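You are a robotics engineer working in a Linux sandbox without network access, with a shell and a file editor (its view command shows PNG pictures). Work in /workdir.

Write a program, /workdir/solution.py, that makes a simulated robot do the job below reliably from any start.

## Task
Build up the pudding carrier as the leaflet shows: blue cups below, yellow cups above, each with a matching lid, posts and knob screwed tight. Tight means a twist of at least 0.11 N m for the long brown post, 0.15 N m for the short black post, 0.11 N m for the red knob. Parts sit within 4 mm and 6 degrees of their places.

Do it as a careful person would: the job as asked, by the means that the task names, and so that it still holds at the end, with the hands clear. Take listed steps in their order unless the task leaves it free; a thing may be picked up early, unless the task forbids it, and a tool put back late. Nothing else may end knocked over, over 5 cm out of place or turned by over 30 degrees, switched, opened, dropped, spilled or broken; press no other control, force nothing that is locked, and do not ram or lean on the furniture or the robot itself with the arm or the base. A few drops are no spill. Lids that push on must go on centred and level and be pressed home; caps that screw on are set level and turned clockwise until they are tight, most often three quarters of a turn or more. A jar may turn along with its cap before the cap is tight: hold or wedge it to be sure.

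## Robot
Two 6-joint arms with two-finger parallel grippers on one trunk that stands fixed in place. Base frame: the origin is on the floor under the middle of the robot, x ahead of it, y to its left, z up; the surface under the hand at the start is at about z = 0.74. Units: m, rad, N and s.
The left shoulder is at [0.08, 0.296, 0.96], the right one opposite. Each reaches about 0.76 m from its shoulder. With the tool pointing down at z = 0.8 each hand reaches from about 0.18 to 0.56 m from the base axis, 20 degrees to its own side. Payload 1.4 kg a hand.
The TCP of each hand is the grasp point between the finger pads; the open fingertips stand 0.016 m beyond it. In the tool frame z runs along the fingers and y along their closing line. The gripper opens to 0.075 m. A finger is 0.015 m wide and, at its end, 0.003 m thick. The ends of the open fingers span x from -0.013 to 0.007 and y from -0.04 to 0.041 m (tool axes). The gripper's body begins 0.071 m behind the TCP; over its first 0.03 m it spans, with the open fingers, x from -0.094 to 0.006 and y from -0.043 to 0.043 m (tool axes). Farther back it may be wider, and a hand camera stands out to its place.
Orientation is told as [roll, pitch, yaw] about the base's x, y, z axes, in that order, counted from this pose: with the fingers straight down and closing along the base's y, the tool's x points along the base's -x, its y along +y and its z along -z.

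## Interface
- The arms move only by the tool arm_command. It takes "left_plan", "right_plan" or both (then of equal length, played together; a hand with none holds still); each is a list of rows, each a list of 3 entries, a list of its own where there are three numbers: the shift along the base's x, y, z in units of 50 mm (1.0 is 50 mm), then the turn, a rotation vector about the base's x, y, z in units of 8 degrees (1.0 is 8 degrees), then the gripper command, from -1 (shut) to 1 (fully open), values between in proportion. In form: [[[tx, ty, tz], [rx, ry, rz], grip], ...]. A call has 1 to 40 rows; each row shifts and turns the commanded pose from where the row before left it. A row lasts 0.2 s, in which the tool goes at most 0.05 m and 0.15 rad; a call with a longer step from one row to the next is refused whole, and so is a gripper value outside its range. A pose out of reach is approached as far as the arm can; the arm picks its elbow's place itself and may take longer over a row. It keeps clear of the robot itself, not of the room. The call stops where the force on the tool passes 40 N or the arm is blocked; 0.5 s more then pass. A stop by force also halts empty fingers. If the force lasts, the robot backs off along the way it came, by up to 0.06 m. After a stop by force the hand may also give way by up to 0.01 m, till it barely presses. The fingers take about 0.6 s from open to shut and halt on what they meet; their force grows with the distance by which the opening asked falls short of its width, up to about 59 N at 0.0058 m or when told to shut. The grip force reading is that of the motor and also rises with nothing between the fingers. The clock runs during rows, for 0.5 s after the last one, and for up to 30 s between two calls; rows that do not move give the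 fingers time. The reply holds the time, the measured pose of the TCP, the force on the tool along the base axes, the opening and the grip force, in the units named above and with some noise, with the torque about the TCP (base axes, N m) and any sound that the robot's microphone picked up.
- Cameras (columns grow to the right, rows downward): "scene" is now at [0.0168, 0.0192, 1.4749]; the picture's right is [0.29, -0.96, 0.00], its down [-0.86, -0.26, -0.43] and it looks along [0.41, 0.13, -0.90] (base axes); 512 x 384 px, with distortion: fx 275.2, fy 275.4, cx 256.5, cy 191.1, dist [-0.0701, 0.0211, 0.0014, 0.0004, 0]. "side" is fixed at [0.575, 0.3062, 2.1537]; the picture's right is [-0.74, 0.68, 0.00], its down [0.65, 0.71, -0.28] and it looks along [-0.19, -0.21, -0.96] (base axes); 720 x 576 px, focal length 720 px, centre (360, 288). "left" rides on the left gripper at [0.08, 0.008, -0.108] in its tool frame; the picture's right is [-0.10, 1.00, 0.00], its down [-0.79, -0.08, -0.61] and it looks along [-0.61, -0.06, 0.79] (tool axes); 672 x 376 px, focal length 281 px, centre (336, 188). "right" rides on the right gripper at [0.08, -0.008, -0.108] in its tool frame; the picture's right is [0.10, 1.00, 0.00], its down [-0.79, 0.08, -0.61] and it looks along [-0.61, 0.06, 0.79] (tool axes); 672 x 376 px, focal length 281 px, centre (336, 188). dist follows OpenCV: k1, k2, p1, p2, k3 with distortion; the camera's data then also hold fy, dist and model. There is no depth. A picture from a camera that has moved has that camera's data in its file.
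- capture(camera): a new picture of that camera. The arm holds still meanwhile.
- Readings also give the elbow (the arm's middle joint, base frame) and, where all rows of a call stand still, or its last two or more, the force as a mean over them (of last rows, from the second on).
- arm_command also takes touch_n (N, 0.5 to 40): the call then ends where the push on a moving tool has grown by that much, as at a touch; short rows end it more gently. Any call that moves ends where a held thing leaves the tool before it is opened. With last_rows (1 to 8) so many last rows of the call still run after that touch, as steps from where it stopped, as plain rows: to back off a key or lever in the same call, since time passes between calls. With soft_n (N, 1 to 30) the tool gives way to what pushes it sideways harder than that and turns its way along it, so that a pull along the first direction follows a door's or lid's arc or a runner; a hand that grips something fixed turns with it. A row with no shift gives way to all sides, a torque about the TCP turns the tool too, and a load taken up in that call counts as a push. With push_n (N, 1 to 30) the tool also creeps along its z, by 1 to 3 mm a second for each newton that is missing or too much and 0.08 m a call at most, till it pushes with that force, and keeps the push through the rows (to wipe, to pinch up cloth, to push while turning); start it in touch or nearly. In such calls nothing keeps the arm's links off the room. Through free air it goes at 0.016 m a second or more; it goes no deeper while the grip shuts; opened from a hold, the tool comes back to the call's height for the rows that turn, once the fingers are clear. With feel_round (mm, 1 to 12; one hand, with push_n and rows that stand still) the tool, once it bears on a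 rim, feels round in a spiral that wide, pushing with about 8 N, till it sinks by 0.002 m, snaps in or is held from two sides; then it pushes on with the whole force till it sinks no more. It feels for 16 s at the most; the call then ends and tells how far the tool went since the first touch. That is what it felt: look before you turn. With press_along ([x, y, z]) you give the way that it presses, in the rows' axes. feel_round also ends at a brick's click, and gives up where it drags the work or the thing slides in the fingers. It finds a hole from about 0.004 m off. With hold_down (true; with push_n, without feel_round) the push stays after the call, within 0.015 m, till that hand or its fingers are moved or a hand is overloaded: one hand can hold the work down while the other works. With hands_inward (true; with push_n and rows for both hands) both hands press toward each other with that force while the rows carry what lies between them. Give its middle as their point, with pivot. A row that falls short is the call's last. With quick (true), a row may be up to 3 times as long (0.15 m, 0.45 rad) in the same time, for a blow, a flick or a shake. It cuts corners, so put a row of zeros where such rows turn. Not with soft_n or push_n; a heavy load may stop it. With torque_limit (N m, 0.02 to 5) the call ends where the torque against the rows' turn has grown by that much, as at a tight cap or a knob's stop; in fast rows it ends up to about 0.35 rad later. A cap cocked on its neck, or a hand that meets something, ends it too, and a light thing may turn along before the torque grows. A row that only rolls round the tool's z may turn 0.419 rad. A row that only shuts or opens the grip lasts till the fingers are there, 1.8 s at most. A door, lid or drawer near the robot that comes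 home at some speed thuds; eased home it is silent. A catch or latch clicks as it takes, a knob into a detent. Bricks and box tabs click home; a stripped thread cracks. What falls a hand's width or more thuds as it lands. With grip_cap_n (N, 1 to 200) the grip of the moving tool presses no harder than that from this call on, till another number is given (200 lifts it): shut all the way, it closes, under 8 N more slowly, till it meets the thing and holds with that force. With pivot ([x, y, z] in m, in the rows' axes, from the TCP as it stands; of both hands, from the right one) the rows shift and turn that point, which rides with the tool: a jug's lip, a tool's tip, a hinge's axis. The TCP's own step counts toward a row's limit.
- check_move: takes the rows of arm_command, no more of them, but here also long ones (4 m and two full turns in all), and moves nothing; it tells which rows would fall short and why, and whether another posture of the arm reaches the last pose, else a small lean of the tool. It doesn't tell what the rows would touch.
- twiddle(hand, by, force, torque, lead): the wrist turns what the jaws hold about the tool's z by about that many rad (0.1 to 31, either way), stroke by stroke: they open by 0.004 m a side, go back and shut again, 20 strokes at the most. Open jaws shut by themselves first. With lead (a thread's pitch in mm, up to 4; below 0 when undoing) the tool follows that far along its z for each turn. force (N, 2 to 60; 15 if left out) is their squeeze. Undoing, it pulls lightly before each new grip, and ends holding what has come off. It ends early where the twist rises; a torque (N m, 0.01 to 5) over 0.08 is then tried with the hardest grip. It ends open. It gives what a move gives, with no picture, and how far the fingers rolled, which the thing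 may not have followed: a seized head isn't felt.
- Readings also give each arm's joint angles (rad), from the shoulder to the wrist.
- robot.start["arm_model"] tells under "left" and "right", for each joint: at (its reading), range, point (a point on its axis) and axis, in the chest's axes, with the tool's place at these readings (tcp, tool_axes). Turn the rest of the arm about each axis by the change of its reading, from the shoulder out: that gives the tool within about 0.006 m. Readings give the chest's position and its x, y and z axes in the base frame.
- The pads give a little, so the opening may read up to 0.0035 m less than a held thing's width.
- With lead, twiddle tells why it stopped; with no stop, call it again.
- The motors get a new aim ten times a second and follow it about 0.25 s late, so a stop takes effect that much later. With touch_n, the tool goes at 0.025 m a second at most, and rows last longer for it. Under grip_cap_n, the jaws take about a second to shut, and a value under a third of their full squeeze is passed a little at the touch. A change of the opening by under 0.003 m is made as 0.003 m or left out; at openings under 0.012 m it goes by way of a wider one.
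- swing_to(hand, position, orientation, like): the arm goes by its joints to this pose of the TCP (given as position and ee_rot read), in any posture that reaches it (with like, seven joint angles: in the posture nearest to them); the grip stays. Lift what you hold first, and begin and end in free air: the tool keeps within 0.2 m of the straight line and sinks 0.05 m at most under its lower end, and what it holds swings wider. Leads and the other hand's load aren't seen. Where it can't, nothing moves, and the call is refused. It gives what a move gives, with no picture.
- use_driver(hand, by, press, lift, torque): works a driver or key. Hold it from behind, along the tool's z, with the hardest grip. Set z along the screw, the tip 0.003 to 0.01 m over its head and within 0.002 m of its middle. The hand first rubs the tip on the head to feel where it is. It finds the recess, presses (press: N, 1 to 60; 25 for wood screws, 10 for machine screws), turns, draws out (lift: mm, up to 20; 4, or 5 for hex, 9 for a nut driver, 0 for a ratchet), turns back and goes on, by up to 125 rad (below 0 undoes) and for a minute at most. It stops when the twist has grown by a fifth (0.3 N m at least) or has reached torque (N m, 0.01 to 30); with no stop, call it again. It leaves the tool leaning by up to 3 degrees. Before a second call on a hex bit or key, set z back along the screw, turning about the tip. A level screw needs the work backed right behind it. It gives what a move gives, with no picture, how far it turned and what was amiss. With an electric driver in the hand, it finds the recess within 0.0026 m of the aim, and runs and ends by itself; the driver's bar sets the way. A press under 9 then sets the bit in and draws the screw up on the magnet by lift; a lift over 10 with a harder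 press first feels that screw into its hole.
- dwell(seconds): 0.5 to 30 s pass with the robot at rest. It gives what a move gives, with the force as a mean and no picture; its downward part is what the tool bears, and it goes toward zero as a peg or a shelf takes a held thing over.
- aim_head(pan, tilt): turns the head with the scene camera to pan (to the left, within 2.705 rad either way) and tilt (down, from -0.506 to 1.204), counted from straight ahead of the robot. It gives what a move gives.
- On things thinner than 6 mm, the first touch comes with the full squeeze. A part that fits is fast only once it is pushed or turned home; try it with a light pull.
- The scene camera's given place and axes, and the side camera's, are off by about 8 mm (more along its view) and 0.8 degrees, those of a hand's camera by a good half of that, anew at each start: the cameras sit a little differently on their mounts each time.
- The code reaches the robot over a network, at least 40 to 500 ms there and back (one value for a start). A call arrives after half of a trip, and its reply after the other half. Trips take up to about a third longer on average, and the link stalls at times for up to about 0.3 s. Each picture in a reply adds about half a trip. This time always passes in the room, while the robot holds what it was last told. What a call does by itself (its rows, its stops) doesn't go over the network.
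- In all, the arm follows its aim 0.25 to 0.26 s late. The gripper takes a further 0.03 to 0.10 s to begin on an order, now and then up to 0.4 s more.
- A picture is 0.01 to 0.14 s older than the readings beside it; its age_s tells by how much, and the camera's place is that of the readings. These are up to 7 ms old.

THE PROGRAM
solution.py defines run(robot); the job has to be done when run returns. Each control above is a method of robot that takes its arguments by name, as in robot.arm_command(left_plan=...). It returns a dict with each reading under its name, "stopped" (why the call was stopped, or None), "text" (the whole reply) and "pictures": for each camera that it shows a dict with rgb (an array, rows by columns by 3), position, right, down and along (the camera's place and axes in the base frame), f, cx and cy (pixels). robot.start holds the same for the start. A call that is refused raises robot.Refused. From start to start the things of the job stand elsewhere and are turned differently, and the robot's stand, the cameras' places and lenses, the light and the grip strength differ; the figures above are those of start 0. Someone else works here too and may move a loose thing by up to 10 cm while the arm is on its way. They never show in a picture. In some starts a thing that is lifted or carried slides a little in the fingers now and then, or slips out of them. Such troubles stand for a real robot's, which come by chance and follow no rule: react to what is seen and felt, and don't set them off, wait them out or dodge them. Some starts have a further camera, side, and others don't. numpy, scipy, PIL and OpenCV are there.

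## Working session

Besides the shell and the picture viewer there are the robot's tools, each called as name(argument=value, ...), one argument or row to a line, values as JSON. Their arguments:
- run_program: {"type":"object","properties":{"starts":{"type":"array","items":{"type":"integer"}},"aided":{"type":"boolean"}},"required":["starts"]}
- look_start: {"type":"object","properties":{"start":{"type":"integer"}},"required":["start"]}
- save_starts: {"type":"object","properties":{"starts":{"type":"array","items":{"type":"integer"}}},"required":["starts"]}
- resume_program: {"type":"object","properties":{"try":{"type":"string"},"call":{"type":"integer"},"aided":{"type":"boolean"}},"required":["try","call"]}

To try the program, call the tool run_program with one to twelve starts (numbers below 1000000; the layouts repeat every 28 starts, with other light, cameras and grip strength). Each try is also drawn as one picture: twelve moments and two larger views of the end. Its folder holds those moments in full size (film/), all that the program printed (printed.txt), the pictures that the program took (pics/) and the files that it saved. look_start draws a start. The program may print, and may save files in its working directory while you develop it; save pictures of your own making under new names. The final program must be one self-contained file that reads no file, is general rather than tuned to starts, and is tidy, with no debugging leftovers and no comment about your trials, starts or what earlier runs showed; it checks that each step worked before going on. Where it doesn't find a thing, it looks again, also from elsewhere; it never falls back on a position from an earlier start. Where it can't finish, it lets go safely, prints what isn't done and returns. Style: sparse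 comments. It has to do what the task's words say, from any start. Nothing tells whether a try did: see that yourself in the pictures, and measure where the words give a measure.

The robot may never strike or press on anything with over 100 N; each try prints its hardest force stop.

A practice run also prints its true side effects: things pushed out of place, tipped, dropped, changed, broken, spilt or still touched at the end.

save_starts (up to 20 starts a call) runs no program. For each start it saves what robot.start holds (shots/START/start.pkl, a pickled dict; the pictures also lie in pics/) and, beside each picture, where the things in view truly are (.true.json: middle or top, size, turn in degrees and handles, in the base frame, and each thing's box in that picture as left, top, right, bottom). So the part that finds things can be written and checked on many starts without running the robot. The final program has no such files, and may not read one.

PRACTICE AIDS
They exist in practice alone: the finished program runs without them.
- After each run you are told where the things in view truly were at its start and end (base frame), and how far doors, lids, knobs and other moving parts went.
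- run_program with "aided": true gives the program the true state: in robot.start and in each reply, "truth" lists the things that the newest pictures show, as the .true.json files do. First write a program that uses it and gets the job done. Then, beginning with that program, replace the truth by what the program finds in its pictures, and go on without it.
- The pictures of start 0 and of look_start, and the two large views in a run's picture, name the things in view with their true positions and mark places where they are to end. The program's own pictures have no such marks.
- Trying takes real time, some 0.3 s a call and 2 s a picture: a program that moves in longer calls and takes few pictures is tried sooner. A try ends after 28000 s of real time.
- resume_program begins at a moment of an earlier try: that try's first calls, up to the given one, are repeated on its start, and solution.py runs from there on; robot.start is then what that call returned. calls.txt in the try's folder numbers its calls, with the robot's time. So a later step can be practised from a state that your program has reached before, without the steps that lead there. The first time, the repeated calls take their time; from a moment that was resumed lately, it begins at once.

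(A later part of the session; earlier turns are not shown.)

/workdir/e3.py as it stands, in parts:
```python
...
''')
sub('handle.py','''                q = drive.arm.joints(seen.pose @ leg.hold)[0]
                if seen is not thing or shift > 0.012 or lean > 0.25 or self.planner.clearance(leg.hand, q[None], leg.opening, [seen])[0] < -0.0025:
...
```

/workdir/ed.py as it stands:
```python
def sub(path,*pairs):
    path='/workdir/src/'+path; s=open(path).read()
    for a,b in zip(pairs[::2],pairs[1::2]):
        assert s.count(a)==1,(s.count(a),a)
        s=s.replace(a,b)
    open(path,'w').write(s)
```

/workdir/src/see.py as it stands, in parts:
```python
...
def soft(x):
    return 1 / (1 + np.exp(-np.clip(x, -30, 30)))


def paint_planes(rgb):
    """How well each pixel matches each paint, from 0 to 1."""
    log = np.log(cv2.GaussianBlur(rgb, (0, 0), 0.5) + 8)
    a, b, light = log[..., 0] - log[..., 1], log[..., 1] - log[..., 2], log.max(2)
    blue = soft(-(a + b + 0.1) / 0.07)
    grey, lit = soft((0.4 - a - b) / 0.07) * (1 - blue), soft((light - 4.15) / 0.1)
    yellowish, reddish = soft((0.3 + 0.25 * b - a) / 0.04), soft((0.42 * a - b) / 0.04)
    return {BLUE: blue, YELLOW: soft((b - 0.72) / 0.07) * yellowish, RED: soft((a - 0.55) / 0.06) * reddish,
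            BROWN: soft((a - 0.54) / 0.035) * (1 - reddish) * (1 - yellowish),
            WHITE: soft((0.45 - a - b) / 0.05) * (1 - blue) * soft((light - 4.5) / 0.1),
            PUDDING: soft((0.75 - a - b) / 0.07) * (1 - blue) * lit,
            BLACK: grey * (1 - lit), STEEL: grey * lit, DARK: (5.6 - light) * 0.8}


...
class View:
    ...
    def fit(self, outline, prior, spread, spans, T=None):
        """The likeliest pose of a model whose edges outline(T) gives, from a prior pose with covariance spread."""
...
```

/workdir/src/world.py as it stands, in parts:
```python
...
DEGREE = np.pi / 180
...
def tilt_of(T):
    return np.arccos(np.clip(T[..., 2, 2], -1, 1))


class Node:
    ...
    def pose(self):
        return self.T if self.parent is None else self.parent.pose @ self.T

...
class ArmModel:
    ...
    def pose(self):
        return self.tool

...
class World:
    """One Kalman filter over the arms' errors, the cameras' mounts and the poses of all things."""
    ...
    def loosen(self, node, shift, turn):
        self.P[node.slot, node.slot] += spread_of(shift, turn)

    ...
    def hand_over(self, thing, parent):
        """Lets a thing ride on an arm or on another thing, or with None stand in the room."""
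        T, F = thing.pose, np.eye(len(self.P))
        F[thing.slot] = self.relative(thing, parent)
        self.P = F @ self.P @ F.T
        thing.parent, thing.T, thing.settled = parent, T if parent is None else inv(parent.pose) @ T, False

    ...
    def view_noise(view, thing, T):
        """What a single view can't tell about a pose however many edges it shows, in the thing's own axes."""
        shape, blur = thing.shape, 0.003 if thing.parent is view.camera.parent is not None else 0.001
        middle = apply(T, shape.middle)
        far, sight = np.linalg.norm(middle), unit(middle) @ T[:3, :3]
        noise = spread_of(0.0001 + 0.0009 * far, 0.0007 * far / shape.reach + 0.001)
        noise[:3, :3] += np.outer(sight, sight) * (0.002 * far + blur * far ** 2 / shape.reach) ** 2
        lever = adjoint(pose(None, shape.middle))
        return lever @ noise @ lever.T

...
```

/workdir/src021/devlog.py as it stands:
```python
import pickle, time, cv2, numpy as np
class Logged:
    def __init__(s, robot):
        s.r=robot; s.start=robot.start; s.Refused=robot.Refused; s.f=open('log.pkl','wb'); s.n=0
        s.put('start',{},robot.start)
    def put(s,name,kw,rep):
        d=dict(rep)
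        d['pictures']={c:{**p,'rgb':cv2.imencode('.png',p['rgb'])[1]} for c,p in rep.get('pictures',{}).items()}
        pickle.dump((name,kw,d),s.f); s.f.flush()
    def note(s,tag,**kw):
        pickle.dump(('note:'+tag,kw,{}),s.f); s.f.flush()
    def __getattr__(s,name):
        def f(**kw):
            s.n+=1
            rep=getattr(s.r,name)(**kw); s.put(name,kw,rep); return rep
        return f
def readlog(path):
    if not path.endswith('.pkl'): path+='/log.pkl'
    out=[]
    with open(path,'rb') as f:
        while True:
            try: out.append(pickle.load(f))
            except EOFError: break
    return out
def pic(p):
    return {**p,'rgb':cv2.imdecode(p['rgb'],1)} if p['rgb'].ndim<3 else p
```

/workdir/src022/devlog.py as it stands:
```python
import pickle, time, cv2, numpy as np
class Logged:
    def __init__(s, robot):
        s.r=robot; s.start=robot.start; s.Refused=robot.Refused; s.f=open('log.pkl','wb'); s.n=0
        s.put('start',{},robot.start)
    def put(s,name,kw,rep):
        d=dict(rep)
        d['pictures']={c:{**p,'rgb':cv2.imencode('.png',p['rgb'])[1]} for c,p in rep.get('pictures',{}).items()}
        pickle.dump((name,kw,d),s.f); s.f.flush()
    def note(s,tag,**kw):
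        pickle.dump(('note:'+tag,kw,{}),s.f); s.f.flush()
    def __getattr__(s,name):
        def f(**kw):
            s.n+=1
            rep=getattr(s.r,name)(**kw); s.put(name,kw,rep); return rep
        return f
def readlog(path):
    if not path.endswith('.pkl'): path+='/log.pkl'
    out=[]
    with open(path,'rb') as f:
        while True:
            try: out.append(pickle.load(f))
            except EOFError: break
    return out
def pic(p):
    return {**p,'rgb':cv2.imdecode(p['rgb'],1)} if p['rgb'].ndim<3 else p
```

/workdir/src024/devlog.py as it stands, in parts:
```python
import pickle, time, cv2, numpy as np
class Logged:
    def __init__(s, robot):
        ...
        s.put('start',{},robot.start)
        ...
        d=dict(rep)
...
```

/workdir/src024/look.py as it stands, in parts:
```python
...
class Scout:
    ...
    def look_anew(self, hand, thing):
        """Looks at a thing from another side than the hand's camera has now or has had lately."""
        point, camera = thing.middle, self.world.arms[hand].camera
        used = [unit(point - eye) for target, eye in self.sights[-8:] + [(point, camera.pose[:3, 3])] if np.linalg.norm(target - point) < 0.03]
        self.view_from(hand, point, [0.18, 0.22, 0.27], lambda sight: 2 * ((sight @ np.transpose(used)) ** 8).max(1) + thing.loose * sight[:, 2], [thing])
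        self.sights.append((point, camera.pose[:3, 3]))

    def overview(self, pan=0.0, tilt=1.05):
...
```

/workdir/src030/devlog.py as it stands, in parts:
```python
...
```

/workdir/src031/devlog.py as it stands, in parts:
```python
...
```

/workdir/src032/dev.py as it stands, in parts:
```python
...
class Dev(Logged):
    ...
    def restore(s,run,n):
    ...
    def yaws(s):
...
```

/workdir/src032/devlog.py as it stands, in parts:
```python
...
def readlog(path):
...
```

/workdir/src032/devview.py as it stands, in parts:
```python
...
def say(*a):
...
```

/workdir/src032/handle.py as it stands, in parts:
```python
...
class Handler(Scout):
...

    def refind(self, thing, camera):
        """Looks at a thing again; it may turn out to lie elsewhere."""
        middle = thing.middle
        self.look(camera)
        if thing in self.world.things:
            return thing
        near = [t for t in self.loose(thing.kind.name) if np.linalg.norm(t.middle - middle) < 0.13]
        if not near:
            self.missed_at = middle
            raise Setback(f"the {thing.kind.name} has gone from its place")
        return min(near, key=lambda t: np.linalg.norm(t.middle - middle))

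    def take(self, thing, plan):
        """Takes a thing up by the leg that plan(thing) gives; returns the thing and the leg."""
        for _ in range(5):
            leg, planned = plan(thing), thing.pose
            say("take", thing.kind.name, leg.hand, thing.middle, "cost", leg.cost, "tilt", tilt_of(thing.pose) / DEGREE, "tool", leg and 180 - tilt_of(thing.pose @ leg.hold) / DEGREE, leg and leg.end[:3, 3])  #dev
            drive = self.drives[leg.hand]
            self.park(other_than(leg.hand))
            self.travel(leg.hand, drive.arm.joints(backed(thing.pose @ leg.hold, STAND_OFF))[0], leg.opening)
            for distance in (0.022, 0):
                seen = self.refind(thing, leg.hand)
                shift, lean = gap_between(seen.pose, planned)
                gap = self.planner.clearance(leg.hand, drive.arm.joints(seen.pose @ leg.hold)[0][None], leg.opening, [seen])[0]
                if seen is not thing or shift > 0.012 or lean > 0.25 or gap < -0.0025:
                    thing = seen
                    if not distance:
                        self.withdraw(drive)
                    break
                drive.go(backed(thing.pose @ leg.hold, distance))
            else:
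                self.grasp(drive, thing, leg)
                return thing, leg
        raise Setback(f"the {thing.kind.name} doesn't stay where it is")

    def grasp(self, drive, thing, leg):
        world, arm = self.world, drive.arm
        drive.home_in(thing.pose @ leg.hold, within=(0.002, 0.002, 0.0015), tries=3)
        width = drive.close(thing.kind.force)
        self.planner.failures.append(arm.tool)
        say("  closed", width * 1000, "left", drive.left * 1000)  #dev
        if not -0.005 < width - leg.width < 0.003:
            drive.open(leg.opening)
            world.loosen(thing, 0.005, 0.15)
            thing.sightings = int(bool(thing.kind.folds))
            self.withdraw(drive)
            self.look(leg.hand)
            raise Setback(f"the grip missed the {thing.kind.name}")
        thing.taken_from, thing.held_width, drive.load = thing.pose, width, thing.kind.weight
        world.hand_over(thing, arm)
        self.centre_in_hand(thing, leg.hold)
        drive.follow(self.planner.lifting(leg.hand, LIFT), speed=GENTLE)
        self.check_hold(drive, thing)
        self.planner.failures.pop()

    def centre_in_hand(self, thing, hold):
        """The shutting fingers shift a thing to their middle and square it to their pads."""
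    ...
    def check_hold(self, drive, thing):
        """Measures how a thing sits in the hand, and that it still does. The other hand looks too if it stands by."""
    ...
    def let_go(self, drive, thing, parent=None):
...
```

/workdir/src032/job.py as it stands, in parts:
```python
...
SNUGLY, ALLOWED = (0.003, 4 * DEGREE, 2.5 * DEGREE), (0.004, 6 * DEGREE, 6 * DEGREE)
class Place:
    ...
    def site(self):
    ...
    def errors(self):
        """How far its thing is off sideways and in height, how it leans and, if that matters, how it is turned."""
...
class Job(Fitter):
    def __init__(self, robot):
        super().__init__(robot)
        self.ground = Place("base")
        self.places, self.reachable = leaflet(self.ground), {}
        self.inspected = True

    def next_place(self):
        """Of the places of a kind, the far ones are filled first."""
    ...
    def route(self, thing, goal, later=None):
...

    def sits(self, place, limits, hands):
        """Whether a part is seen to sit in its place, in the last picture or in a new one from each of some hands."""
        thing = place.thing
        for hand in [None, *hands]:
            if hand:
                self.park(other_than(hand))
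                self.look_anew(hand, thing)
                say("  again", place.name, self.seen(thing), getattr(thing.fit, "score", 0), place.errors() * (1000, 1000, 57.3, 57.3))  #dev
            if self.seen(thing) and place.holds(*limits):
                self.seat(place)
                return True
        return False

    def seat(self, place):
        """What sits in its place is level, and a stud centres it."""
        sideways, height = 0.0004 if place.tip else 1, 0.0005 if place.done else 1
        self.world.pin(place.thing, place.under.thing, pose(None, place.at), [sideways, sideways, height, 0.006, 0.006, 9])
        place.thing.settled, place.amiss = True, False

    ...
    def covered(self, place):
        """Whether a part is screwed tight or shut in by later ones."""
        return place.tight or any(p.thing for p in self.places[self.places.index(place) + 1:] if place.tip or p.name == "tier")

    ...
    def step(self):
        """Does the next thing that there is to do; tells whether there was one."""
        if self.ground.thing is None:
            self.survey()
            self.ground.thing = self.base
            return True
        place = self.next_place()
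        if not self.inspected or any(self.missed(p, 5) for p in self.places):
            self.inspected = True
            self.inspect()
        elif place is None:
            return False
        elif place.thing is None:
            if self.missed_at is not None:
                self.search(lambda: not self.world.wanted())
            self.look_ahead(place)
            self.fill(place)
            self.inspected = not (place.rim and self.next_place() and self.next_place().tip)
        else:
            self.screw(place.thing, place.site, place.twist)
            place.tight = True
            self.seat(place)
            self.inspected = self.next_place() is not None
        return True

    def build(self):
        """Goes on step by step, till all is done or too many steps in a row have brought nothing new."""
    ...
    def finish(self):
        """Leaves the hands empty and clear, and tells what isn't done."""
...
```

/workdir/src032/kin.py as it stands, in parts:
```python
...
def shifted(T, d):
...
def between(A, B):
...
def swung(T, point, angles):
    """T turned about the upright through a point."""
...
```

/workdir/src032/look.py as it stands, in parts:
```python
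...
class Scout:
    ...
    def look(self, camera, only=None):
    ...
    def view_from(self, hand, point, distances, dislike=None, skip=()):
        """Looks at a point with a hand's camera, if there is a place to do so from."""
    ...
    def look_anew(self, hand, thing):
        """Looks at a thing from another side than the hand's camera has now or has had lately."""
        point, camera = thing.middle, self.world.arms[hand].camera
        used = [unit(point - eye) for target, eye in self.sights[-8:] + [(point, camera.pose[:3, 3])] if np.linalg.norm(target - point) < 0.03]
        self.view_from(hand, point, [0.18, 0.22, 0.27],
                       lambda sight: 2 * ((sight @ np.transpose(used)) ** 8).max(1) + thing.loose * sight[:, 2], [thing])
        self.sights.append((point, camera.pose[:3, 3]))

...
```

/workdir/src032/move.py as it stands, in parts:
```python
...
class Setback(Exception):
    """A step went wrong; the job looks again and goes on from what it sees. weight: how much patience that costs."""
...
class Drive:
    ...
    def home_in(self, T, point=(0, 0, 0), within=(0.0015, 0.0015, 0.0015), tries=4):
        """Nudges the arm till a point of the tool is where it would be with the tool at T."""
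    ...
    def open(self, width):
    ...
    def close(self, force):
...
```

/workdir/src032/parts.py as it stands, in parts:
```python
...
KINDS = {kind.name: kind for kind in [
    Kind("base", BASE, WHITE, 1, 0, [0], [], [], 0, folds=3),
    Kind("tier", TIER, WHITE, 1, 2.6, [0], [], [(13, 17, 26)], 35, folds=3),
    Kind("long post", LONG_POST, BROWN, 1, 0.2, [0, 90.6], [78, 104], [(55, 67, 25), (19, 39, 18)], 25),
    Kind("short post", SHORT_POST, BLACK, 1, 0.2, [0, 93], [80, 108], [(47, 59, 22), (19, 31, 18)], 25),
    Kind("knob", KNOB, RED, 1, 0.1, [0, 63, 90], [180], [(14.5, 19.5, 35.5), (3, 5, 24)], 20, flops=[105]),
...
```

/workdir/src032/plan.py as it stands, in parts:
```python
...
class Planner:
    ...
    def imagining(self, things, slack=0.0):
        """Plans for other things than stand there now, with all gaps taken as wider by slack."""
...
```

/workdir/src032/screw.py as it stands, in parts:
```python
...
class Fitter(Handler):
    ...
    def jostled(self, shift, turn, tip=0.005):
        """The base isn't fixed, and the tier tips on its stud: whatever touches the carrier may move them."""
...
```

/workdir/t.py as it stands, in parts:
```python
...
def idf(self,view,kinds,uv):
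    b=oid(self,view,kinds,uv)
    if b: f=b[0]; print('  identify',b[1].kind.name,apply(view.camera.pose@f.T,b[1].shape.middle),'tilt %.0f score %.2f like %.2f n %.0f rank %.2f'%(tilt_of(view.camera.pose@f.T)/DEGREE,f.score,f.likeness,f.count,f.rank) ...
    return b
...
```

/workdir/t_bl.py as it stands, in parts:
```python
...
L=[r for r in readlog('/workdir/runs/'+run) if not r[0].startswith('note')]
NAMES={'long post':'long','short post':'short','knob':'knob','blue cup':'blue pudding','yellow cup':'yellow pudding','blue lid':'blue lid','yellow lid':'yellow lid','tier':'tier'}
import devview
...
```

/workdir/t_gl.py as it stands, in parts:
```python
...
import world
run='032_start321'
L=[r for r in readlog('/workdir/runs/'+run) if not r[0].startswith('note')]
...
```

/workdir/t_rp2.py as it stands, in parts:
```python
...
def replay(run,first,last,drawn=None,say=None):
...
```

View /workdir/v/m.png

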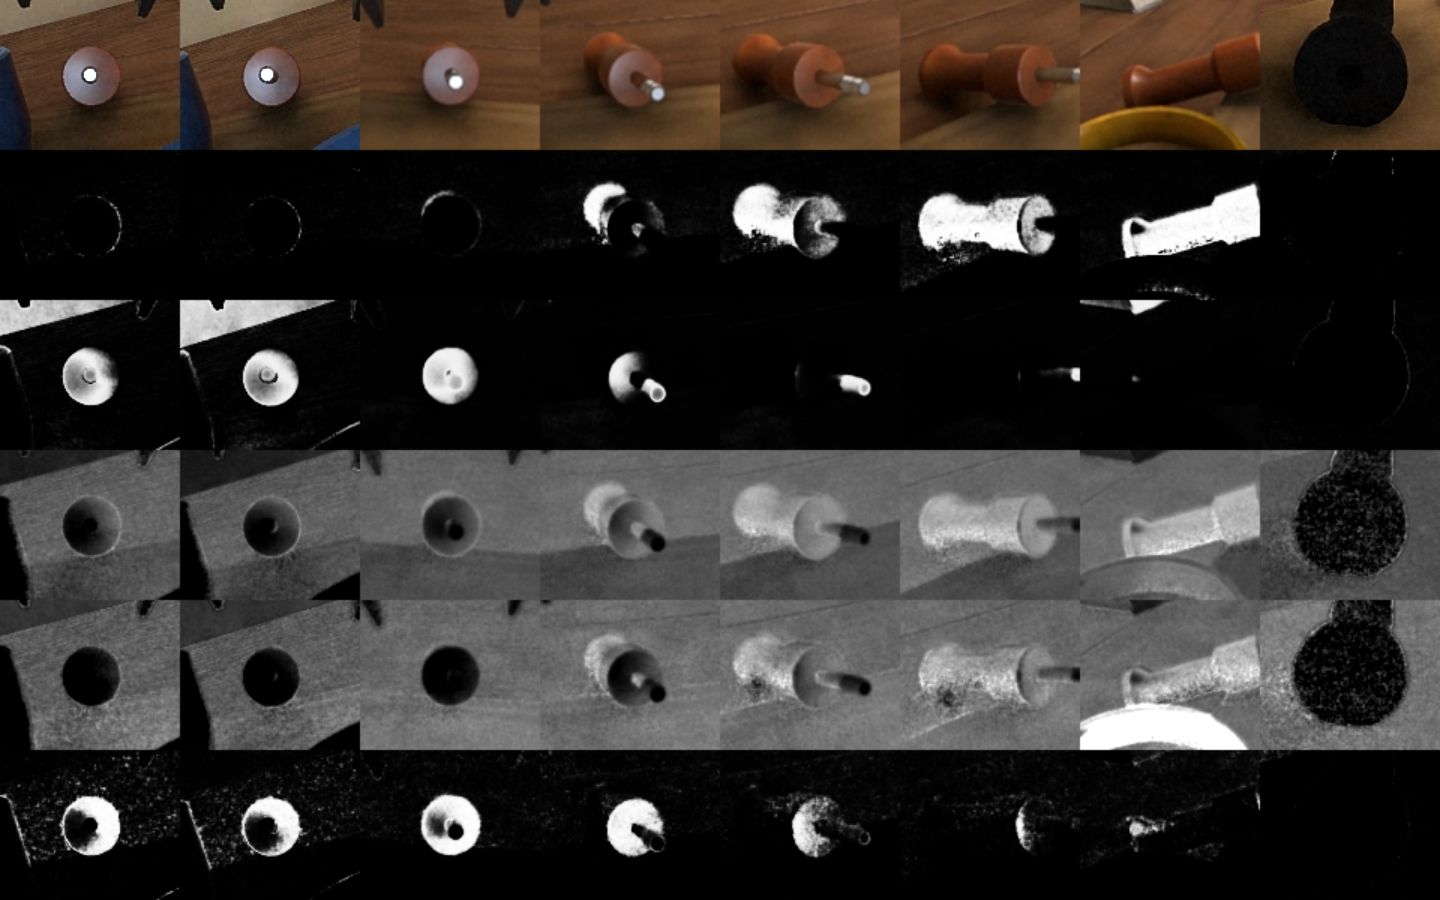

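```bash
cd /workdir && cp src032/see.py src/see.py && cp src032/world.py src/world.py && python - <<'E'
from ed import sub
sub('see.py','''    """How well each pixel matches each paint, from 0 to 1."""''','''    """How well each pixel matches each paint, from 0 to 1. Glare turns brown pink."""''',
'''    return {BLUE: blue, YELLOW''','''    pink = soft((a - b - 0.1) / 0.03) * soft((0.3 - b) / 0.04) * soft((0.6 - a) / 0.04) * (1 - blue) * lit
    return {BLUE: blue, YELLOW''',
'''            BROWN: soft((a - 0.54) / 0.035) * (1 - reddish) * (1 - yellowish),''','''            BROWN: np.maximum(soft((a - 0.54) / 0.035) * (1 - reddish) * (1 - yellowish), 0.8 * pink),''')
sub('look.py','''        """Looks at a thing from another side than the hand's camera has now or has had lately."""
        point, camera = thing.middle, self.world.arms[hand].camera
''','''        """Looks at a thing from another side than the hand's camera has now or has had lately, and at a post not end on."""
        point, camera, axis = thing.middle, self.world.arms[hand].camera, thing.pose[:3, 2] * ("post" in thing.kind.name)
''',
'''        self.view_from(hand, point, [0.18, 0.22, 0.27],
                       lambda sight: 2 * ((sight @ np.transpose(used)) ** 8).max(1) + thing.loose * sight[:, 2], [thing])
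''','''        self.view_from(hand, point, [0.18, 0.22, 0.27], lambda sight: 2 * ((sight @ np.transpose(used)) ** 8).max(1)
                       + thing.loose * (sight[:, 2] + 2 * (sight @ axis) ** 2), [thing])
''')
E
cat > t_gl2.py <<'E'
from t_rp2 import *
import world
otr=world.World.track
def tr(self,view,thing):
    m=thing.middle; otr(self,view,thing)
    if thing.kind.name=='long post': print('  track',thing.seen_at==self.clock,thing.middle,'tilt %.0f'%(tilt_of(thing.pose)/DEGREE),thing.fit and 'score %.2f like %.2f n %.0f'%(thing.fit.score,thing.fit.likeness,thing.fit.count),[(round(s,2),round(l,2)) for t,s,l in view.doubtful if t is thing])
world.World.track=tr
replay('032_start321',85,107,lambda n,W,v:print(n),say=False)
E
python t_gl2.py
```

```text
  track False [0.662 0.067 0.766] tilt 75 score 0.79 like 0.88 n 52 []
88
  track False [0.662 0.067 0.766] tilt 75 score 0.79 like 0.88 n 52 []
90
  track False [0.662 0.067 0.766] tilt 75 score 0.79 like 0.88 n 52 []
94
  track False [0.662 0.067 0.766] tilt 75 score 0.79 like 0.88 n 52 [(np.float64(0.52), np.float64(0.47))]
96
  track False [0.662 0.067 0.766] tilt 75 score 0.79 like 0.88 n 52 [(np.float64(0.51), np.float64(0.45))]
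98
  track False [0.662 0.067 0.766] tilt 75 score 0.79 like 0.88 n 52 [(np.float64(0.54), np.float64(0.52))]
103
  track True [0.669 0.071 0.765] tilt 76 score 0.73 like 0.58 n 47 []
106
  diverged at 107 arm_command arm_command
```

```bash
cd /workdir && python - <<'E'
from ed import sub
sub('world.py','''        noise[:3, :3] += np.outer(sight, sight) * (0.002 * far + blur * far ** 2 / shape.reach) ** 2
''','''        extent = np.linalg.norm(np.cross(shape.hull - shape.middle, sight), axis=1).max()
        noise[:3, :3] += np.outer(sight, sight) * (0.002 * far + blur * far ** 2 / extent) ** 2
''')
E
cat >> t_gl2.py <<'E'
E
sed -i 's/^world.World.track=tr/world.World.track=tr\noat=world.World.attempt\ndef at(self,view,thing,prior,spread,start=None):\n    f=oat(self,view,thing,prior,spread,start)\n    if f and thing.kind.name=="long post" and thing.slot: print("     att",np.sqrt(np.diag(spread))*1000,between(prior,f.T)*1000,"%.2f %.2f"%(f.share,f.likeness))\n    return f\nworld.World.attempt=at/' t_gl2.py && python t_gl2.py 2>&1 | tail -5; python - <<'E'
import sys; sys.path.insert(0,'/workdir/src')
from parts import *
for k in KINDS.values():
    s=k.shape; print(k.name,round(s.reach*1000,1),round(s.radius*1000,1),[round(np.linalg.norm(np.cross(s.hull-s.middle,v),axis=1).max()*1000,1) for v in ([0,0,1],[.7,0,.7],[1,0,0])])
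E
```

```text
     att [0.533 0.69  0.732 9.06  7.338 2.382] [-0.352 -0.163 -3.08  -3.62  -0.05   0.34 ] 0.53 0.56
     att [  5.028   5.047   5.053 139.92  139.819 139.647] [ -2.665  -0.98  -10.171  -6.917  25.753   0.152] 0.81 0.58
  track True [0.668 0.071 0.766] tilt 76 score 0.73 like 0.58 n 47 []
106
  diverged at 107 arm_command arm_command
base 89.4 88.5 [np.float64(125.2), np.float64(112.6), np.float64(89.4)]
tier 88.6 88.0 [np.float64(124.5), np.float64(110.9), np.float64(88.6)]
long post 53.9 14.0 [np.float64(19.8), np.float64(48.2), np.float64(53.9)]
short post 40.5 14.0 [np.float64(19.8), np.float64(38.9), np.float64(40.5)]
knob 21.8 17.7 [np.float64(25.0), np.float64(27.6), np.float64(21.8)]
blue cup 34.5 27.4 [np.float64(38.7), np.float64(43.4), np.float64(34.5)]
yellow cup 34.5 27.4 [np.float64(38.7), np.float64(43.4), np.float64(34.5)]
blue lid 30.3 27.4 [np.float64(38.7), np.float64(39.2), np.float64(30.3)]
yellow lid 30.3 27.4 [np.float64(38.7), np.float64(39.2), np.float64(30.3)]
```

```bash
cd /workdir && python - <<'E'
from ed import sub
sub('world.py','''        extent = np.linalg.norm(np.cross(shape.hull - shape.middle, sight), axis=1).max()
        noise[:3, :3] += np.outer(sight, sight) * (0.002 * far + blur * far ** 2 / extent) ** 2
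''','''        extent = min(np.linalg.norm(np.cross(shape.hull - shape.middle, sight), axis=1).max(), shape.reach)
        noise[:3, :3] += np.outer(sight, sight) * (0.002 * far + blur * shape.reach * (far / extent) ** 2) ** 2
''')
E
python t_gl2.py 2>&1 | tail -5
```

```text
     att [0.541 0.698 0.779 9.07  7.253 2.187] [-0.765  0.488 -2.929  3.601 -1.709  0.103] 0.57 0.54
  track False [0.662 0.068 0.766] tilt 75 score 0.79 like 0.88 n 52 []
103
Setback: the right arm has run into something
  diverged at 106 capture arm_command
```

```bash
cd /workdir && sed -i 's/^replay(/import move\noca=move.Drive.correct_aim\nmove.Drive.correct_aim=lambda s,q,w: oca(s,q,w) or True\nreplay(/' t_gl2.py && python t_gl2.py 2>&1 | tail -5
```

```text
103
     att [0.535 0.66  0.73  7.846 6.593 2.542] [ -0.565  -0.33  -10.314  -0.21   -2.184   0.515] 0.81 0.58
  track True [0.661 0.068 0.767] tilt 75 score 0.73 like 0.58 n 44 []
106
  diverged at 107 arm_command arm_command
```

```bash
cd /workdir && for r in runs/03[0-2]_*; do echo $(basename $r) $(grep "stroke.*tier" $r/dev.txt | awk '{print $NF}' | sed -n '1p;$p' | tr '\n' ' '); done | column -c 160; grep -n "place\|end" start0/pics/000_scene.json | head -5; ls start0/pics
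```

```text
000_left.json
000_left.png
000_right.json
000_right.png
000_scene.json
000_scene.png
000_side.json
000_side.pngbash: column: command not found
```

View /workdir/runs/032_start332/film.png

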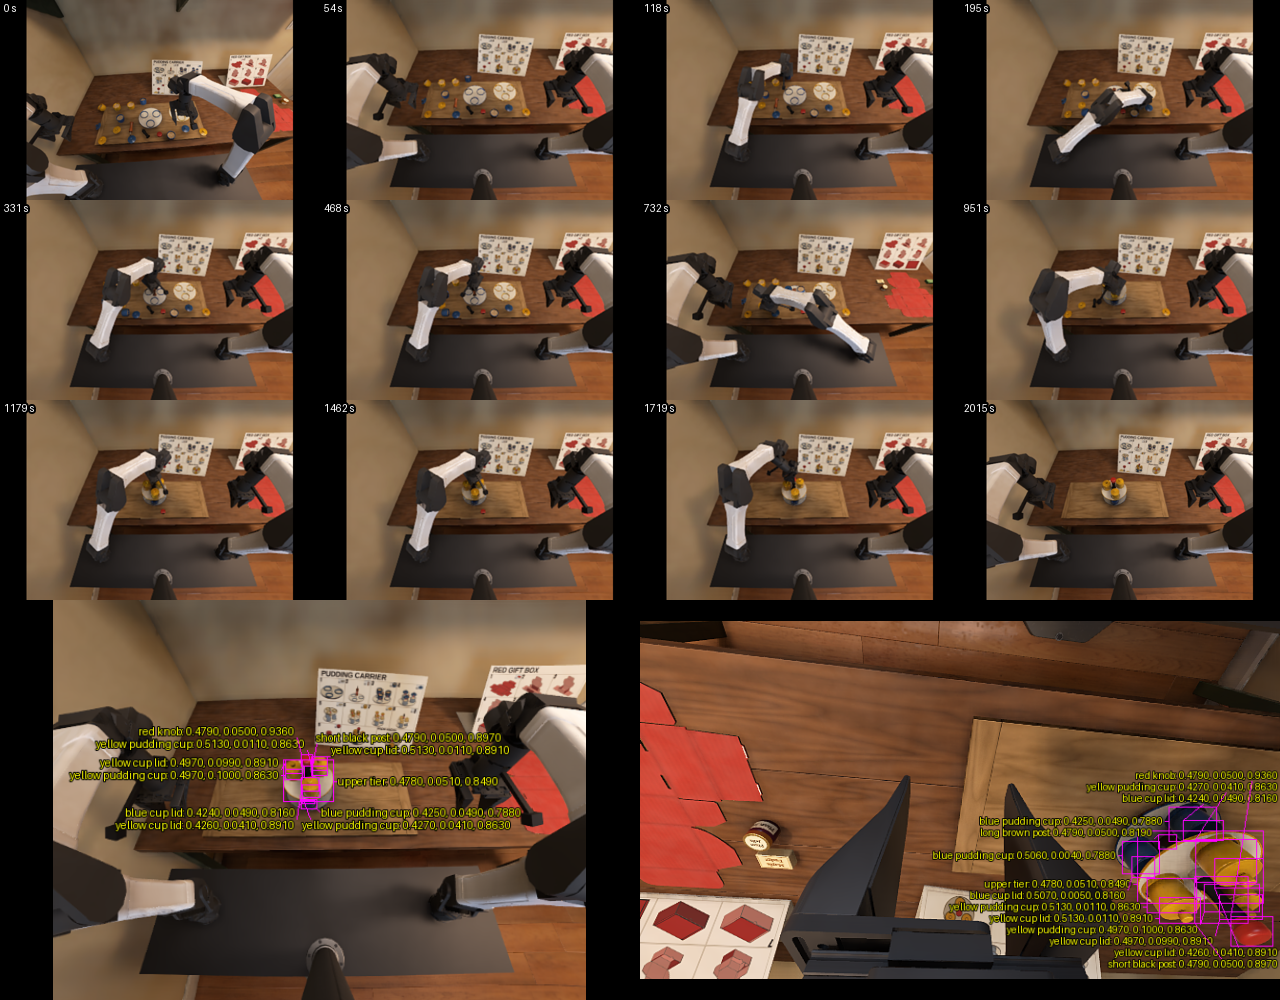

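```bash
cd /workdir && for r in runs/03[0-2]_*; do echo -n "$(basename $r | sed s/_start/:/) $(grep "stroke.*tier" $r/dev.txt | awk '{print $NF}' | sed -n '1p;$p' | tr '\n' ' ') | "; done; echo; grep -n "def swung" -A6 src/kin.py; python - <<'E'
from ed import sub
sub('handle.py','''    def take(self, thing, plan):
        """Takes a thing up by the leg that plan(thing) gives; returns the thing and the leg."""
''','''    def approach(self, thing, plan):
        """Brings the open fingers round a thing, for the leg that plan(thing) gives; returns the thing and the leg."""
''',
'''            for distance in (0.022, 0):
                seen = self.refind(thing, leg.hand)
''','''            for distance in (0.022, 0):
                seen = self.refind(thing, leg)
''',
'''    def refind(self, thing, camera):
        """Looks at a thing again; it may turn out to lie elsewhere."""
        middle = thing.middle
        self.look(camera)
''','''    def refind(self, thing, leg):
        """Looks at a thing again; it may turn out to lie elsewhere."""
        middle = thing.middle
        self.look(leg.hand)
''',
'''            self.missed_at = middle
            raise Setback(f"the {thing.kind.name} has gone''','''            self.missed_at = middle
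            self.planner.failures.append(thing.pose @ leg.hold)
            raise Setback(f"the {thing.kind.name} has gone''',
'''                self.grasp(drive, thing, leg)
                return thing, leg
''','''                drive.home_in(thing.pose @ leg.hold, within=(0.002, 0.002, 0.0015), tries=3)
                return thing, leg
''',
'''    def grasp(self, drive, thing, leg):
        world, arm = self.world, drive.arm
        drive.home_in(thing.pose @ leg.hold, within=(0.002, 0.002, 0.0015), tries=3)
        width = drive.close(thing.kind.force)
''','''    def take(self, thing, plan):
        """Takes a thing up; returns the thing and the leg."""
        thing, leg = self.approach(thing, plan)
        world, drive, arm = self.world, self.drives[leg.hand], self.world.arms[leg.hand]
        width = drive.close(thing.kind.force)
''',
'''        self.check_hold(drive, thing)
        self.planner.failures.pop()
''','''        self.check_hold(drive, thing)
        self.planner.failures.pop()
        return thing, leg
''')
sub('job.py','''    def sits(self, place, limits, hands):''','''    def askew(self, place):
        """Whether the tier has turned on its stud, with all its cups on and before it is clamped."""
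        tier, post = (next(p for p in self.places if p.name == name) for name in ("tier", "short post"))
        loaded = all(p.thing for p in self.places if p.under is tier)
        return loaded and not post.thing and tier.steered < 3 and abs(tier.errors()[3]) > SNUGLY[2]

    def steer(self, tier):
        """Turns the tier back into line with the base, by one of the cups that stand on it."""
        cups, tier.steered = [p for p in self.places if p.under is tier], tier.steered + 1
        with self.planner.imagining([t for t in self.world.things if t.parent not in [p.thing for p in cups]]):
            leg, cup = min(((self.planner.staying(p.thing), p) for p in cups), key=lambda way: way[0].cost)
        if not leg:
            raise Setback("no cup on the tier can be gripped")
        drive, thing = self.drives[leg.hand], cup.thing
        self.approach(thing, lambda t: leg)
        if abs(drive.close(thing.kind.force) - leg.width) > 0.005:
            raise Setback(f"the grip missed the {thing.kind.name}")
        self.world.hand_over(thing, drive.arm)
        try:
            for _ in range(5):
                self.jostled(0.0005, 0.04, 0.02)
                self.look(leg.hand)
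                say("  steer", tier.errors() * (1000, 1000, 57.3, 57.3), (thing.pose - cup.site())[:3, 3] * 1000)  #dev
                if abs(tier.errors()[3]) < 0.8 * DEGREE:
                    break
                drive.home_in(swung(drive.arm.tool, tier.thing.middle, -np.clip(tier.errors()[3], -0.12, 0.12)), thing.T[:3, 3])
            drive.home_in(shifted(drive.arm.tool, (cup.site() - thing.pose)[:3, 3] * (1, 1, 0)), thing.T[:3, 3])
        finally:
            self.let_go(drive, thing, tier.thing)
            self.jostled(0.0005, 0.04, 0.02)
            self.inspected = False
        self.look(leg.hand)

    def sits(self, place, limits, hands):''')
E
```

```text
030:125 1.2 1.3  | 030:126 -0.0 -0.0  | 030:130 0.9 0.9  | 030:14 1.4 1.9  | 030:283 0.4 0.2  | 030:291 -1.1 -2.5  | 030:292 0.7 0.8  | 030:295 2.3 2.5  | 030:38 1.4 1.6  | 030:41 0.4 1.3  | 030:42 1.2 1.3  | 030:70 0.6 0.8  | 031:281 -0.4 -1.4  | 031:282 -1.2 -0.9  | 031:284 0.9 1.1  | 031:285 0.9 0.8  | 031:288 1.6 1.7  | 031:289 0.9 1.4  | 031:299 0.9 1.0  | 031:301 -0.4 -1.1  | 031:302 -1.4 -1.5  | 031:305 0.9 1.4  | 031:306 0.4 0.5  | 031:307 1.2 1.6  | 032:308 1.6 1.8  | 032:309 -1.1 -1.6  | 032:312 -0.3 -0.6  | 032:314 0.8 1.1  | 032:315 0.1 0.2  | 032:318 0.8 0.3  | 032:321  | 032:324 -0.6 -0.8  | 032:325 1.8 1.6  | 032:328 1.3 1.1  | 032:331 2.0 1.8  | 032:332 10.7 10.6  | 
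177:def swung(T, point, angles):
178-    """T turned about the upright through a point."""
179-    return pose(None, point) @ pose(rot(2, angles)) @ shifted(T, -np.asarray(point))
180-
181-
182-def backed(T, distance):
183-    return T @ pose(None, (0, 0, -distance))
```

```bash
cd /workdir && python - <<'E'
import re
s=open('src/job.py').read()
a=s.index('    def askew(self, place):'); b=s.index('    def sits(self, place, limits, hands):')
s=s[:a]+'''    def askew(self):
        """Whether the tier has turned on its stud, with all its cups on and before it is clamped."""
        loaded = all(p.thing for p in self.places if p.under is self.tier)
        clamped = any(p.thing for p in self.places if p.name == "short post")
        return loaded and not clamped and abs(self.tier.errors()[3]) > SNUGLY[2]

    def steer(self):
        """Turns the tier back into line with the base, by one of the cups that stand on it."""
        tier, cups = self.tier.thing, [p for p in self.places if p.under is self.tier]
        with self.planner.imagining([t for t in self.world.things if t.parent not in [p.thing for p in cups]]):
            leg, place = min(((self.planner.route(p.thing, p.thing.pose), p) for p in cups), key=lambda way: way[0].cost)
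        if not leg:
            raise Setback("no cup on the tier can be gripped")
        drive, (cup, _) = self.drives[leg.hand], self.approach(place.thing, lambda t: leg)
        if abs(drive.close(cup.kind.force) - leg.width) > 0.005:
            raise Setback(f"the grip missed the {cup.kind.name}")
        for attempt in range(6):
            self.world.loosen(tier, [0.0002, 0.0002, 0.0005], [0.02, 0.02, 0.04])
            self.world.loosen(cup, [0.002, 0.002, 0.001], [0.02, 0.02, 0])
            self.look(leg.hand)
            say("  steer", self.seen(tier), self.seen(cup), self.tier.errors() * (1000, 1000, 57.3, 57.3), (cup.pose - place.site())[:3, 3] * 1000, self.robot.yaws())  #dev
            turn, tool = -np.clip(self.tier.errors()[3], -0.12, 0.12), drive.arm.tool
            if abs(turn) < 0.8 * DEGREE or attempt == 5:
                break
            step = (swung(cup.pose, tier.middle, turn) - cup.pose)[:3, 3]
            drive.home_in(shifted(tool, step), within=(0.001, 0.001, 0.0015))
            tier.T = tier.T @ pose(rot(2, turn * (drive.arm.tool - tool)[:3, 3] @ step / (step @ step)))
        drive.home_in(shifted(tool, (place.site() - cup.pose)[:3, 3]), within=(0.001, 0.001, 0.0015))
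        self.let_go(drive, cup, tier)
        self.jostled(0.0005, 0.005, 0.02)
        self.look(leg.hand)
        say("  steered", self.seen(tier), self.seen(cup), self.tier.errors() * (1000, 1000, 57.3, 57.3), (cup.pose - place.site())[:3, 3] * 1000, self.robot.yaws())  #dev

'''+s[b:]
open('src/job.py','w').write(s)
from ed import sub
sub('job.py','''        self.inspected = True

    def next_place''','''        self.tier = next(p for p in self.places if p.name == "tier")
        self.inspected, self.steerings = True, 0

    def next_place''',
'''if place.tip or p.name == "tier")''','''if place.tip or p is self.tier)''',
'''            thing = place.thing
            if thing and (self.missed''','''            thing, place.amiss = place.thing, False
            if thing and (self.missed''',
'''        place.thing.settled, place.amiss = True, False''','''        place.thing.settled = True''',
'''        elif place.thing is None:
            if self.missed_at''','''        elif self.steerings < 3 and self.askew():
            self.steerings, self.inspected = self.steerings + 1, False
            self.steer()
        elif place.thing is None:
            if self.missed_at''')
E
sed -n '/def inspect/,/def recover/p' src/job.py; cat stub_post.py | head -20; grep -n checkpoint runs/032_start332/dev.txt | sed -n '15,24p'; sed -n '455,458p' runs/032_start332/calls.txt | cut -c1-100
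```

```text
    def inspect(self):
        """Looks the carrier over from both sides, and more closely at whatever seems amiss."""
        filled = [p for p in self.places if p.thing]
        top = np.r_[self.base.middle[:2], max((p.thing.middle[2] for p in filled if p.rim), default=BOARD)]
        for hand, side in SIDE.items():
            self.park(other_than(hand))
            self.view_from(hand, top, [0.2, 0.24], lambda sight: 4 * (1 - sight @ unit((0.5, -0.7 * side, -0.8))), self.world.things)
        say("inspect", [(p.name, p.thing.misses, self.world.clock - p.thing.seen_at, (p.errors() * (1000, 1000, 57.3, 57.3)).round(1).tolist()) for p in filled])  #dev
        for place in filled:
            thing, place.amiss = place.thing, False
            if thing and (self.missed(place, 1) or not place.holds(*ALLOWED)):
                hand, thing.misses, thing.settled = self.nearer_hand(thing.middle - self.base.middle), 0, bool(place.tip)
                if self.sits(place, ALLOWED, [hand, other_than(hand), hand]) or not self.missed(place, 1) and place.holds(*ALLOWED):
                    thing.settled = True
                elif self.covered(place):
                    place.amiss = True
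                else:
                    self.vacate(place)
                thing.misses = 0

    def recover(self):
import sys; sys.path.insert(0,'/workdir/src')
import job
from dev import *
step=job.Job.step
job.Job.step=lambda s: not s.places[0].done and step(s)
job.Job.look_ahead=lambda s,p: None
job.Job.finish=lambda s: None
def run(robot):
    try: job.run(Dev(robot))
    except Exception: say(traceback.format_exc()); print(traceback.format_exc())
152:474|992 checkpoint 
161:495|1029 checkpoint 
170:516|1069 checkpoint 
175:531|1112 checkpoint 
189:559|1162 checkpoint 
211:710|1511 checkpoint 
225:736|1555 checkpoint 
250:899|1978 checkpoint 
255:913|2011 checkpoint 
455 955.4 s arm_command
456 955.8 s capture
457 962.2 s arm_command
458 964.7 s arm_command
```

```bash
cd /workdir && cat > stub_steer.py <<'E'
import sys; sys.path.insert(0,'/workdir/src')
import job
from dev import *
step=job.Job.step
job.Job.step=lambda s: not (s.inspected and not s.askew() and s.steerings) and step(s)
def run(robot):
    try:
        D=Dev(robot); J=D.restore('032_start332',516)
        J.tier=next(p for p in J.places if p.name=='tier'); J.steerings=0; J.inspected=True
        J.build(); J.finish()
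    except Exception: say(traceback.format_exc()); print(traceback.format_exc())
E
cp stub_steer.py solution.py; python build.py >/dev/null; python lint.py | grep -v shadows; cp stub_steer.py solution.py
```

```text
(no output)
```

resume_program(
  try="032_start332",
  call=516,
  aided=true,
)

```text
start 332: the program ran to its end; ended at 1127 s after 31 calls; force stops 0; side effects: none; picture: runs/033_start332/film.png
truly, at the start (base frame, m): upper tier middle [0.519, -0.185, 0.764], turned -90.0 degrees; blue pudding cup middle [0.635, 0.108, 0.769], turned -122.0 degrees; blue cup lid middle [0.437, 0.442, 0.762], turned -12.0 degrees; blue pudding cup middle [0.478, 0.272, 0.775], turned -85.0 degrees; blue cup lid middle [0.322, 0.178, 0.767], turned 99.0 degrees; blue pudding cup middle [0.32, -0.085, 0.775], turned -125.0 degrees; blue cup lid middle [0.37, -0.196, 0.767], turned 117.0 degrees; yellow pudding cup middle [0.59, 0.318, 0.775], turned 93.0 degrees; yellow cup lid middle [0.397, 0.291, 0.767], turned -128.0 degrees; yellow pudding cup middle [0.599, 0.447, 0.769], turned -75.0 degrees; yellow cup lid middle [0.326, 0.379, 0.767], turned -24.0 degrees; yellow pudding cup middle [0.594, 0.204, 0.775], turned -25.0 degrees; yellow cup lid middle [0.336, -0.314, 0.767], turned 56.0 degrees; long brown post middle [0.393, 0.189, 0.767], turned -162.0 degrees; short black post middle [0.358, 0.088, 0.766], turned 35.0 degrees; red knob middle [0.339, -0.01, 0.767], turned -90.0 degrees
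truly, at the end (base frame, m): upper tier middle [0.479, 0.051, 0.849], turned -90.0 degrees; blue pudding cup middle [0.425, 0.049, 0.788], turned -164.0 degrees; blue cup lid middle [0.424, 0.049, 0.816], turned -143.0 degrees; blue pudding cup middle [0.507, 0.097, 0.788], turned 24.0 degrees; blue cup lid middle [0.507, 0.005, 0.816], turned 56.0 degrees; blue pudding cup middle [0.506, 0.004, 0.788], turned -149.0 degrees; blue cup lid middle [0.506, 0.097, 0.816], turned 151.0 degrees; yellow pudding cup middle [0.506, 0.096, 0.863], turned 133.0 degrees; yellow cup lid middle [0.507, 0.004, 0.891], turned -128.0 degrees; yellow pudding cup middle [0.507, 0.005, 0.863], turned -158.0 degrees; yellow cup lid middle [0.506, 0.096, 0.891], turned -44.0 degrees; yellow pudding cup middle [0.425, 0.052, 0.863], turned -58.0 degrees; yellow cup lid middle [0.426, 0.053, 0.891], turned -173.0 degrees; long brown post middle [0.479, 0.05, 0.819], turned -156.0 degrees; short black post middle [0.417, 0.199, 0.766], turned -85.0 degrees; red knob middle [0.339, -0.01, 0.767], turned -90.0 degrees
Not done: the short post is not in its place; the knob is not in its place
```

```bash
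cd /workdir; cut -c1-250 runs/033_start332/dev.txt; python - <<'E'
import sys; sys.path.insert(0,'src')
from devlog import *
L=readlog('runs/033_start332'); n=515
for name,kw,d in L:
    if name.startswith('note'): continue
    n+=1
    T=d.get('truth') or []
    print(n,name,[(t['name'][:12],t['centre'],t['yaw'],t['tilt']) for t in T if 'tier' in t['name'] or 'yellow p' in t['name'] and t['centre'][0]<.45], d.get('left_force'), d.get('right_force'))
E
```

```text
516|1070 take yellow cup left [0.425 0.032 0.862] cost 0.03 tilt 0.40 tool 10.13 [0.425 0.032 0.841]
525|1090   steer True True [ 0.7  0.1  1.  10.4] [ 0.97   0.517 -0.706] [-156, -79, -85, -90]
530|1096   steer True False [0.9 0.2 0.8 6.8] [ 0.542  1.976 -0.473] [-156, -83, -85, -90]
534|1101   steer True False [1.1 0.2 0.9 0.2] [ 0.797  1.891 -0.407] [-156, -89, -85, -90]
541|1111   steered True False [1.  0.3 0.5 0.4] [ 0.9  2.2 -0.2] [-156, -90, -85, -90]
541|1111 checkpoint 
546|1122 inspect [('long post', 2, 54, [0.1, -0.4, 0.1, 0.0]), ('blue cup', 0, 57, [1.1, -0.3, 0.0, 0.0]), ('blue cup', 0, 69, [0.8, -0.3, 0.1, 0.0]), ('blue cup', 0, 63, [0.4, -0.2, 0.1, 0.0]), ('blue lid', 0, 47, [0.9, 0.1, 0.1, 0.0]), ('blue lid',
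546|1122 checkpoint 
516 start [('upper tier', [0.478, 0.051, 0.849], -79.0, 0), ('yellow puddi', [0.427, 0.04, 0.863], -58.0, 0)] [1.9, 0.1, 0.3] [2.1, 1.4, -1.8]
517 arm_command [('upper tier', [0.478, 0.051, 0.849], -79.0, 0), ('yellow puddi', [0.427, 0.04, 0.863], -58.0, 0)] [1.1, 0.9, 1.2] [-0.7, 0.9, -2.0]
518 arm_command [('upper tier', [0.478, 0.051, 0.849], -79.0, 0), ('yellow puddi', [0.427, 0.04, 0.863], -58.0, 0)] [-7.0, 5.1, -2.4] [-1.4, 0.7, -1.7]
519 arm_command [('upper tier', [0.478, 0.051, 0.849], -79.0, 0), ('yellow puddi', [0.427, 0.04, 0.863], -58.0, 0)] [-4.4, 2.9, -1.4] [-0.9, 1.8, -1.9]
520 capture [('upper tier', [0.478, 0.051, 0.849], -79.0, 0), ('yellow puddi', [0.427, 0.04, 0.863], -58.0, 0)] None None
521 arm_command [('upper tier', [0.478, 0.051, 0.849], -79.0, 0), ('yellow puddi', [0.427, 0.04, 0.863], -58.0, 0)] [-0.5, -0.4, 1.4] [-0.7, 1.2, -1.1]
522 capture [('upper tier', [0.478, 0.051, 0.849], -79.0, 0), ('yellow puddi', [0.427, 0.04, 0.863], -58.0, 0)] None None
523 arm_command [('upper tier', [0.478, 0.051, 0.849], -79.0, 0), ('yellow puddi', [0.427, 0.04, 0.863], -58.0, 0)] [-1.6, 0.5, 1.9] [-0.4, 1.4, -2.1]
524 arm_command [('upper tier', [0.478, 0.05, 0.849], -79.0, 0), ('yellow puddi', [0.427, 0.041, 0.863], -58.0, 0)] [0.3, -0.2, 2.7] [-0.9, 1.0, -1.5]
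525 capture [('upper tier', [0.478, 0.05, 0.849], -79.0, 0), ('yellow puddi', [0.427, 0.041, 0.863], -58.0, 0)] None None
526 arm_command [('upper tier', [0.478, 0.051, 0.849], -80.0, 0), ('yellow puddi', [0.427, 0.041, 0.863], -58.0, 0)] [-0.4, -1.5, 1.5] [-1.0, 0.8, -1.7]
527 arm_command [('upper tier', [0.478, 0.051, 0.849], -80.0, 0), ('yellow puddi', [0.427, 0.041, 0.863], -59.0, 0)] [-3.3, -0.2, 0.7] [-1.4, 0.4, -1.5]
528 arm_command [('upper tier', [0.479, 0.051, 0.849], -83.0, 0), ('yellow puddi', [0.426, 0.046, 0.863], -58.0, 1)] [-3.7, 1.2, 0.4] [-0.5, 1.0, -1.9]
529 arm_command [('upper tier', [0.479, 0.051, 0.849], -83.0, 0), ('yellow puddi', [0.426, 0.046, 0.863], -58.0, 1)] [-3.6, 1.3, 1.2] [0.1, 1.2, -1.6]
530 capture [('upper tier', [0.479, 0.051, 0.849], -83.0, 0), ('yellow puddi', [0.426, 0.046, 0.863], -58.0, 1)] None None
531 arm_command [('upper tier', [0.479, 0.051, 0.849], -84.0, 0), ('yellow puddi', [0.426, 0.047, 0.863], -58.0, 1)] [-5.3, 1.0, 0.8] [-0.8, 0.3, -1.3]
532 arm_command [('upper tier', [0.479, 0.051, 0.849], -86.0, 0), ('yellow puddi', [0.426, 0.049, 0.863], -58.0, 1)] [-0.1, -2.8, 2.2] [-0.8, 0.2, -0.2]
533 arm_command [('upper tier', [0.479, 0.051, 0.849], -89.0, 0), ('yellow puddi', [0.426, 0.052, 0.864], -58.0, 2)] [-7.1, 2.3, 0.0] [-0.3, 0.9, -1.1]
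534 capture [('upper tier', [0.479, 0.051, 0.849], -89.0, 0), ('yellow puddi', [0.426, 0.052, 0.864], -58.0, 2)] None None
535 arm_command [('upper tier', [0.479, 0.051, 0.849], -90.0, 0), ('yellow puddi', [0.426, 0.053, 0.864], -58.0, 2)] [-2.5, 0.3, 1.2] [-0.5, 1.0, -0.6]
536 arm_command [('upper tier', [0.479, 0.051, 0.849], -90.0, 0), ('yellow puddi', [0.426, 0.053, 0.864], -58.0, 2)] [2.3, -1.6, 2.8] [0.0, -0.1, -1.0]
537 arm_command [('upper tier', [0.479, 0.051, 0.849], -90.0, 0), ('yellow puddi', [0.426, 0.053, 0.864], -58.0, 2)] [5.3, -2.3, 2.2] [-0.6, 0.8, -0.5]
538 arm_command [('upper tier', [0.479, 0.051, 0.849], -90.0, 0), ('yellow puddi', [0.426, 0.053, 0.864], -58.0, 2)] [4.6, -3.2, 2.6] [0.3, -0.2, -0.7]
539 arm_command [('upper tier', [0.479, 0.051, 0.849], -90.0, 0), ('yellow puddi', [0.425, 0.052, 0.863], -58.0, 0)] [1.9, -0.4, 1.1] [-1.8, 0.6, 0.0]
540 arm_command [('upper tier', [0.479, 0.051, 0.849], -90.0, 0), ('yellow puddi', [0.425, 0.052, 0.863], -58.0, 0)] [0.4, -0.8, -1.8] [-0.3, 0.7, -0.9]
541 capture [('upper tier', [0.479, 0.051, 0.849], -90.0, 0), ('yellow puddi', [0.425, 0.052, 0.863], -58.0, 0)] None None
542 arm_command [('upper tier', [0.479, 0.051, 0.849], -90.0, 0), ('yellow puddi', [0.425, 0.052, 0.863], -58.0, 0)] [-4.2, 2.0, -2.3] [-0.1, 1.0, -0.9]
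543 capture [('upper tier', [0.479, 0.051, 0.849], -90.0, 0), ('yellow puddi', [0.425, 0.052, 0.863], -58.0, 0)] None None
544 arm_command [('upper tier', [0.479, 0.051, 0.849], -90.0, 0), ('yellow puddi', [0.425, 0.052, 0.863], -58.0, 0)] [2.1, -0.1, 1.5] [-0.6, 0.9, -1.4]
545 arm_command [('upper tier', [0.479, 0.051, 0.849], -90.0, 0), ('yellow puddi', [0.425, 0.052, 0.863], -58.0, 0)] [1.9, -0.1, 0.5] [-0.2, 0.1, 0.4]
546 capture [('upper tier', [0.479, 0.051, 0.849], -90.0, 0), ('yellow puddi', [0.425, 0.052, 0.863], -58.0, 0)] None None
547 arm_command [('upper tier', [0.479, 0.051, 0.849], -90.0, 0), ('yellow puddi', [0.425, 0.052, 0.863], -58.0, 0)] [2.5, -0.6, 1.2] [3.6, -0.7, 2.6]
```

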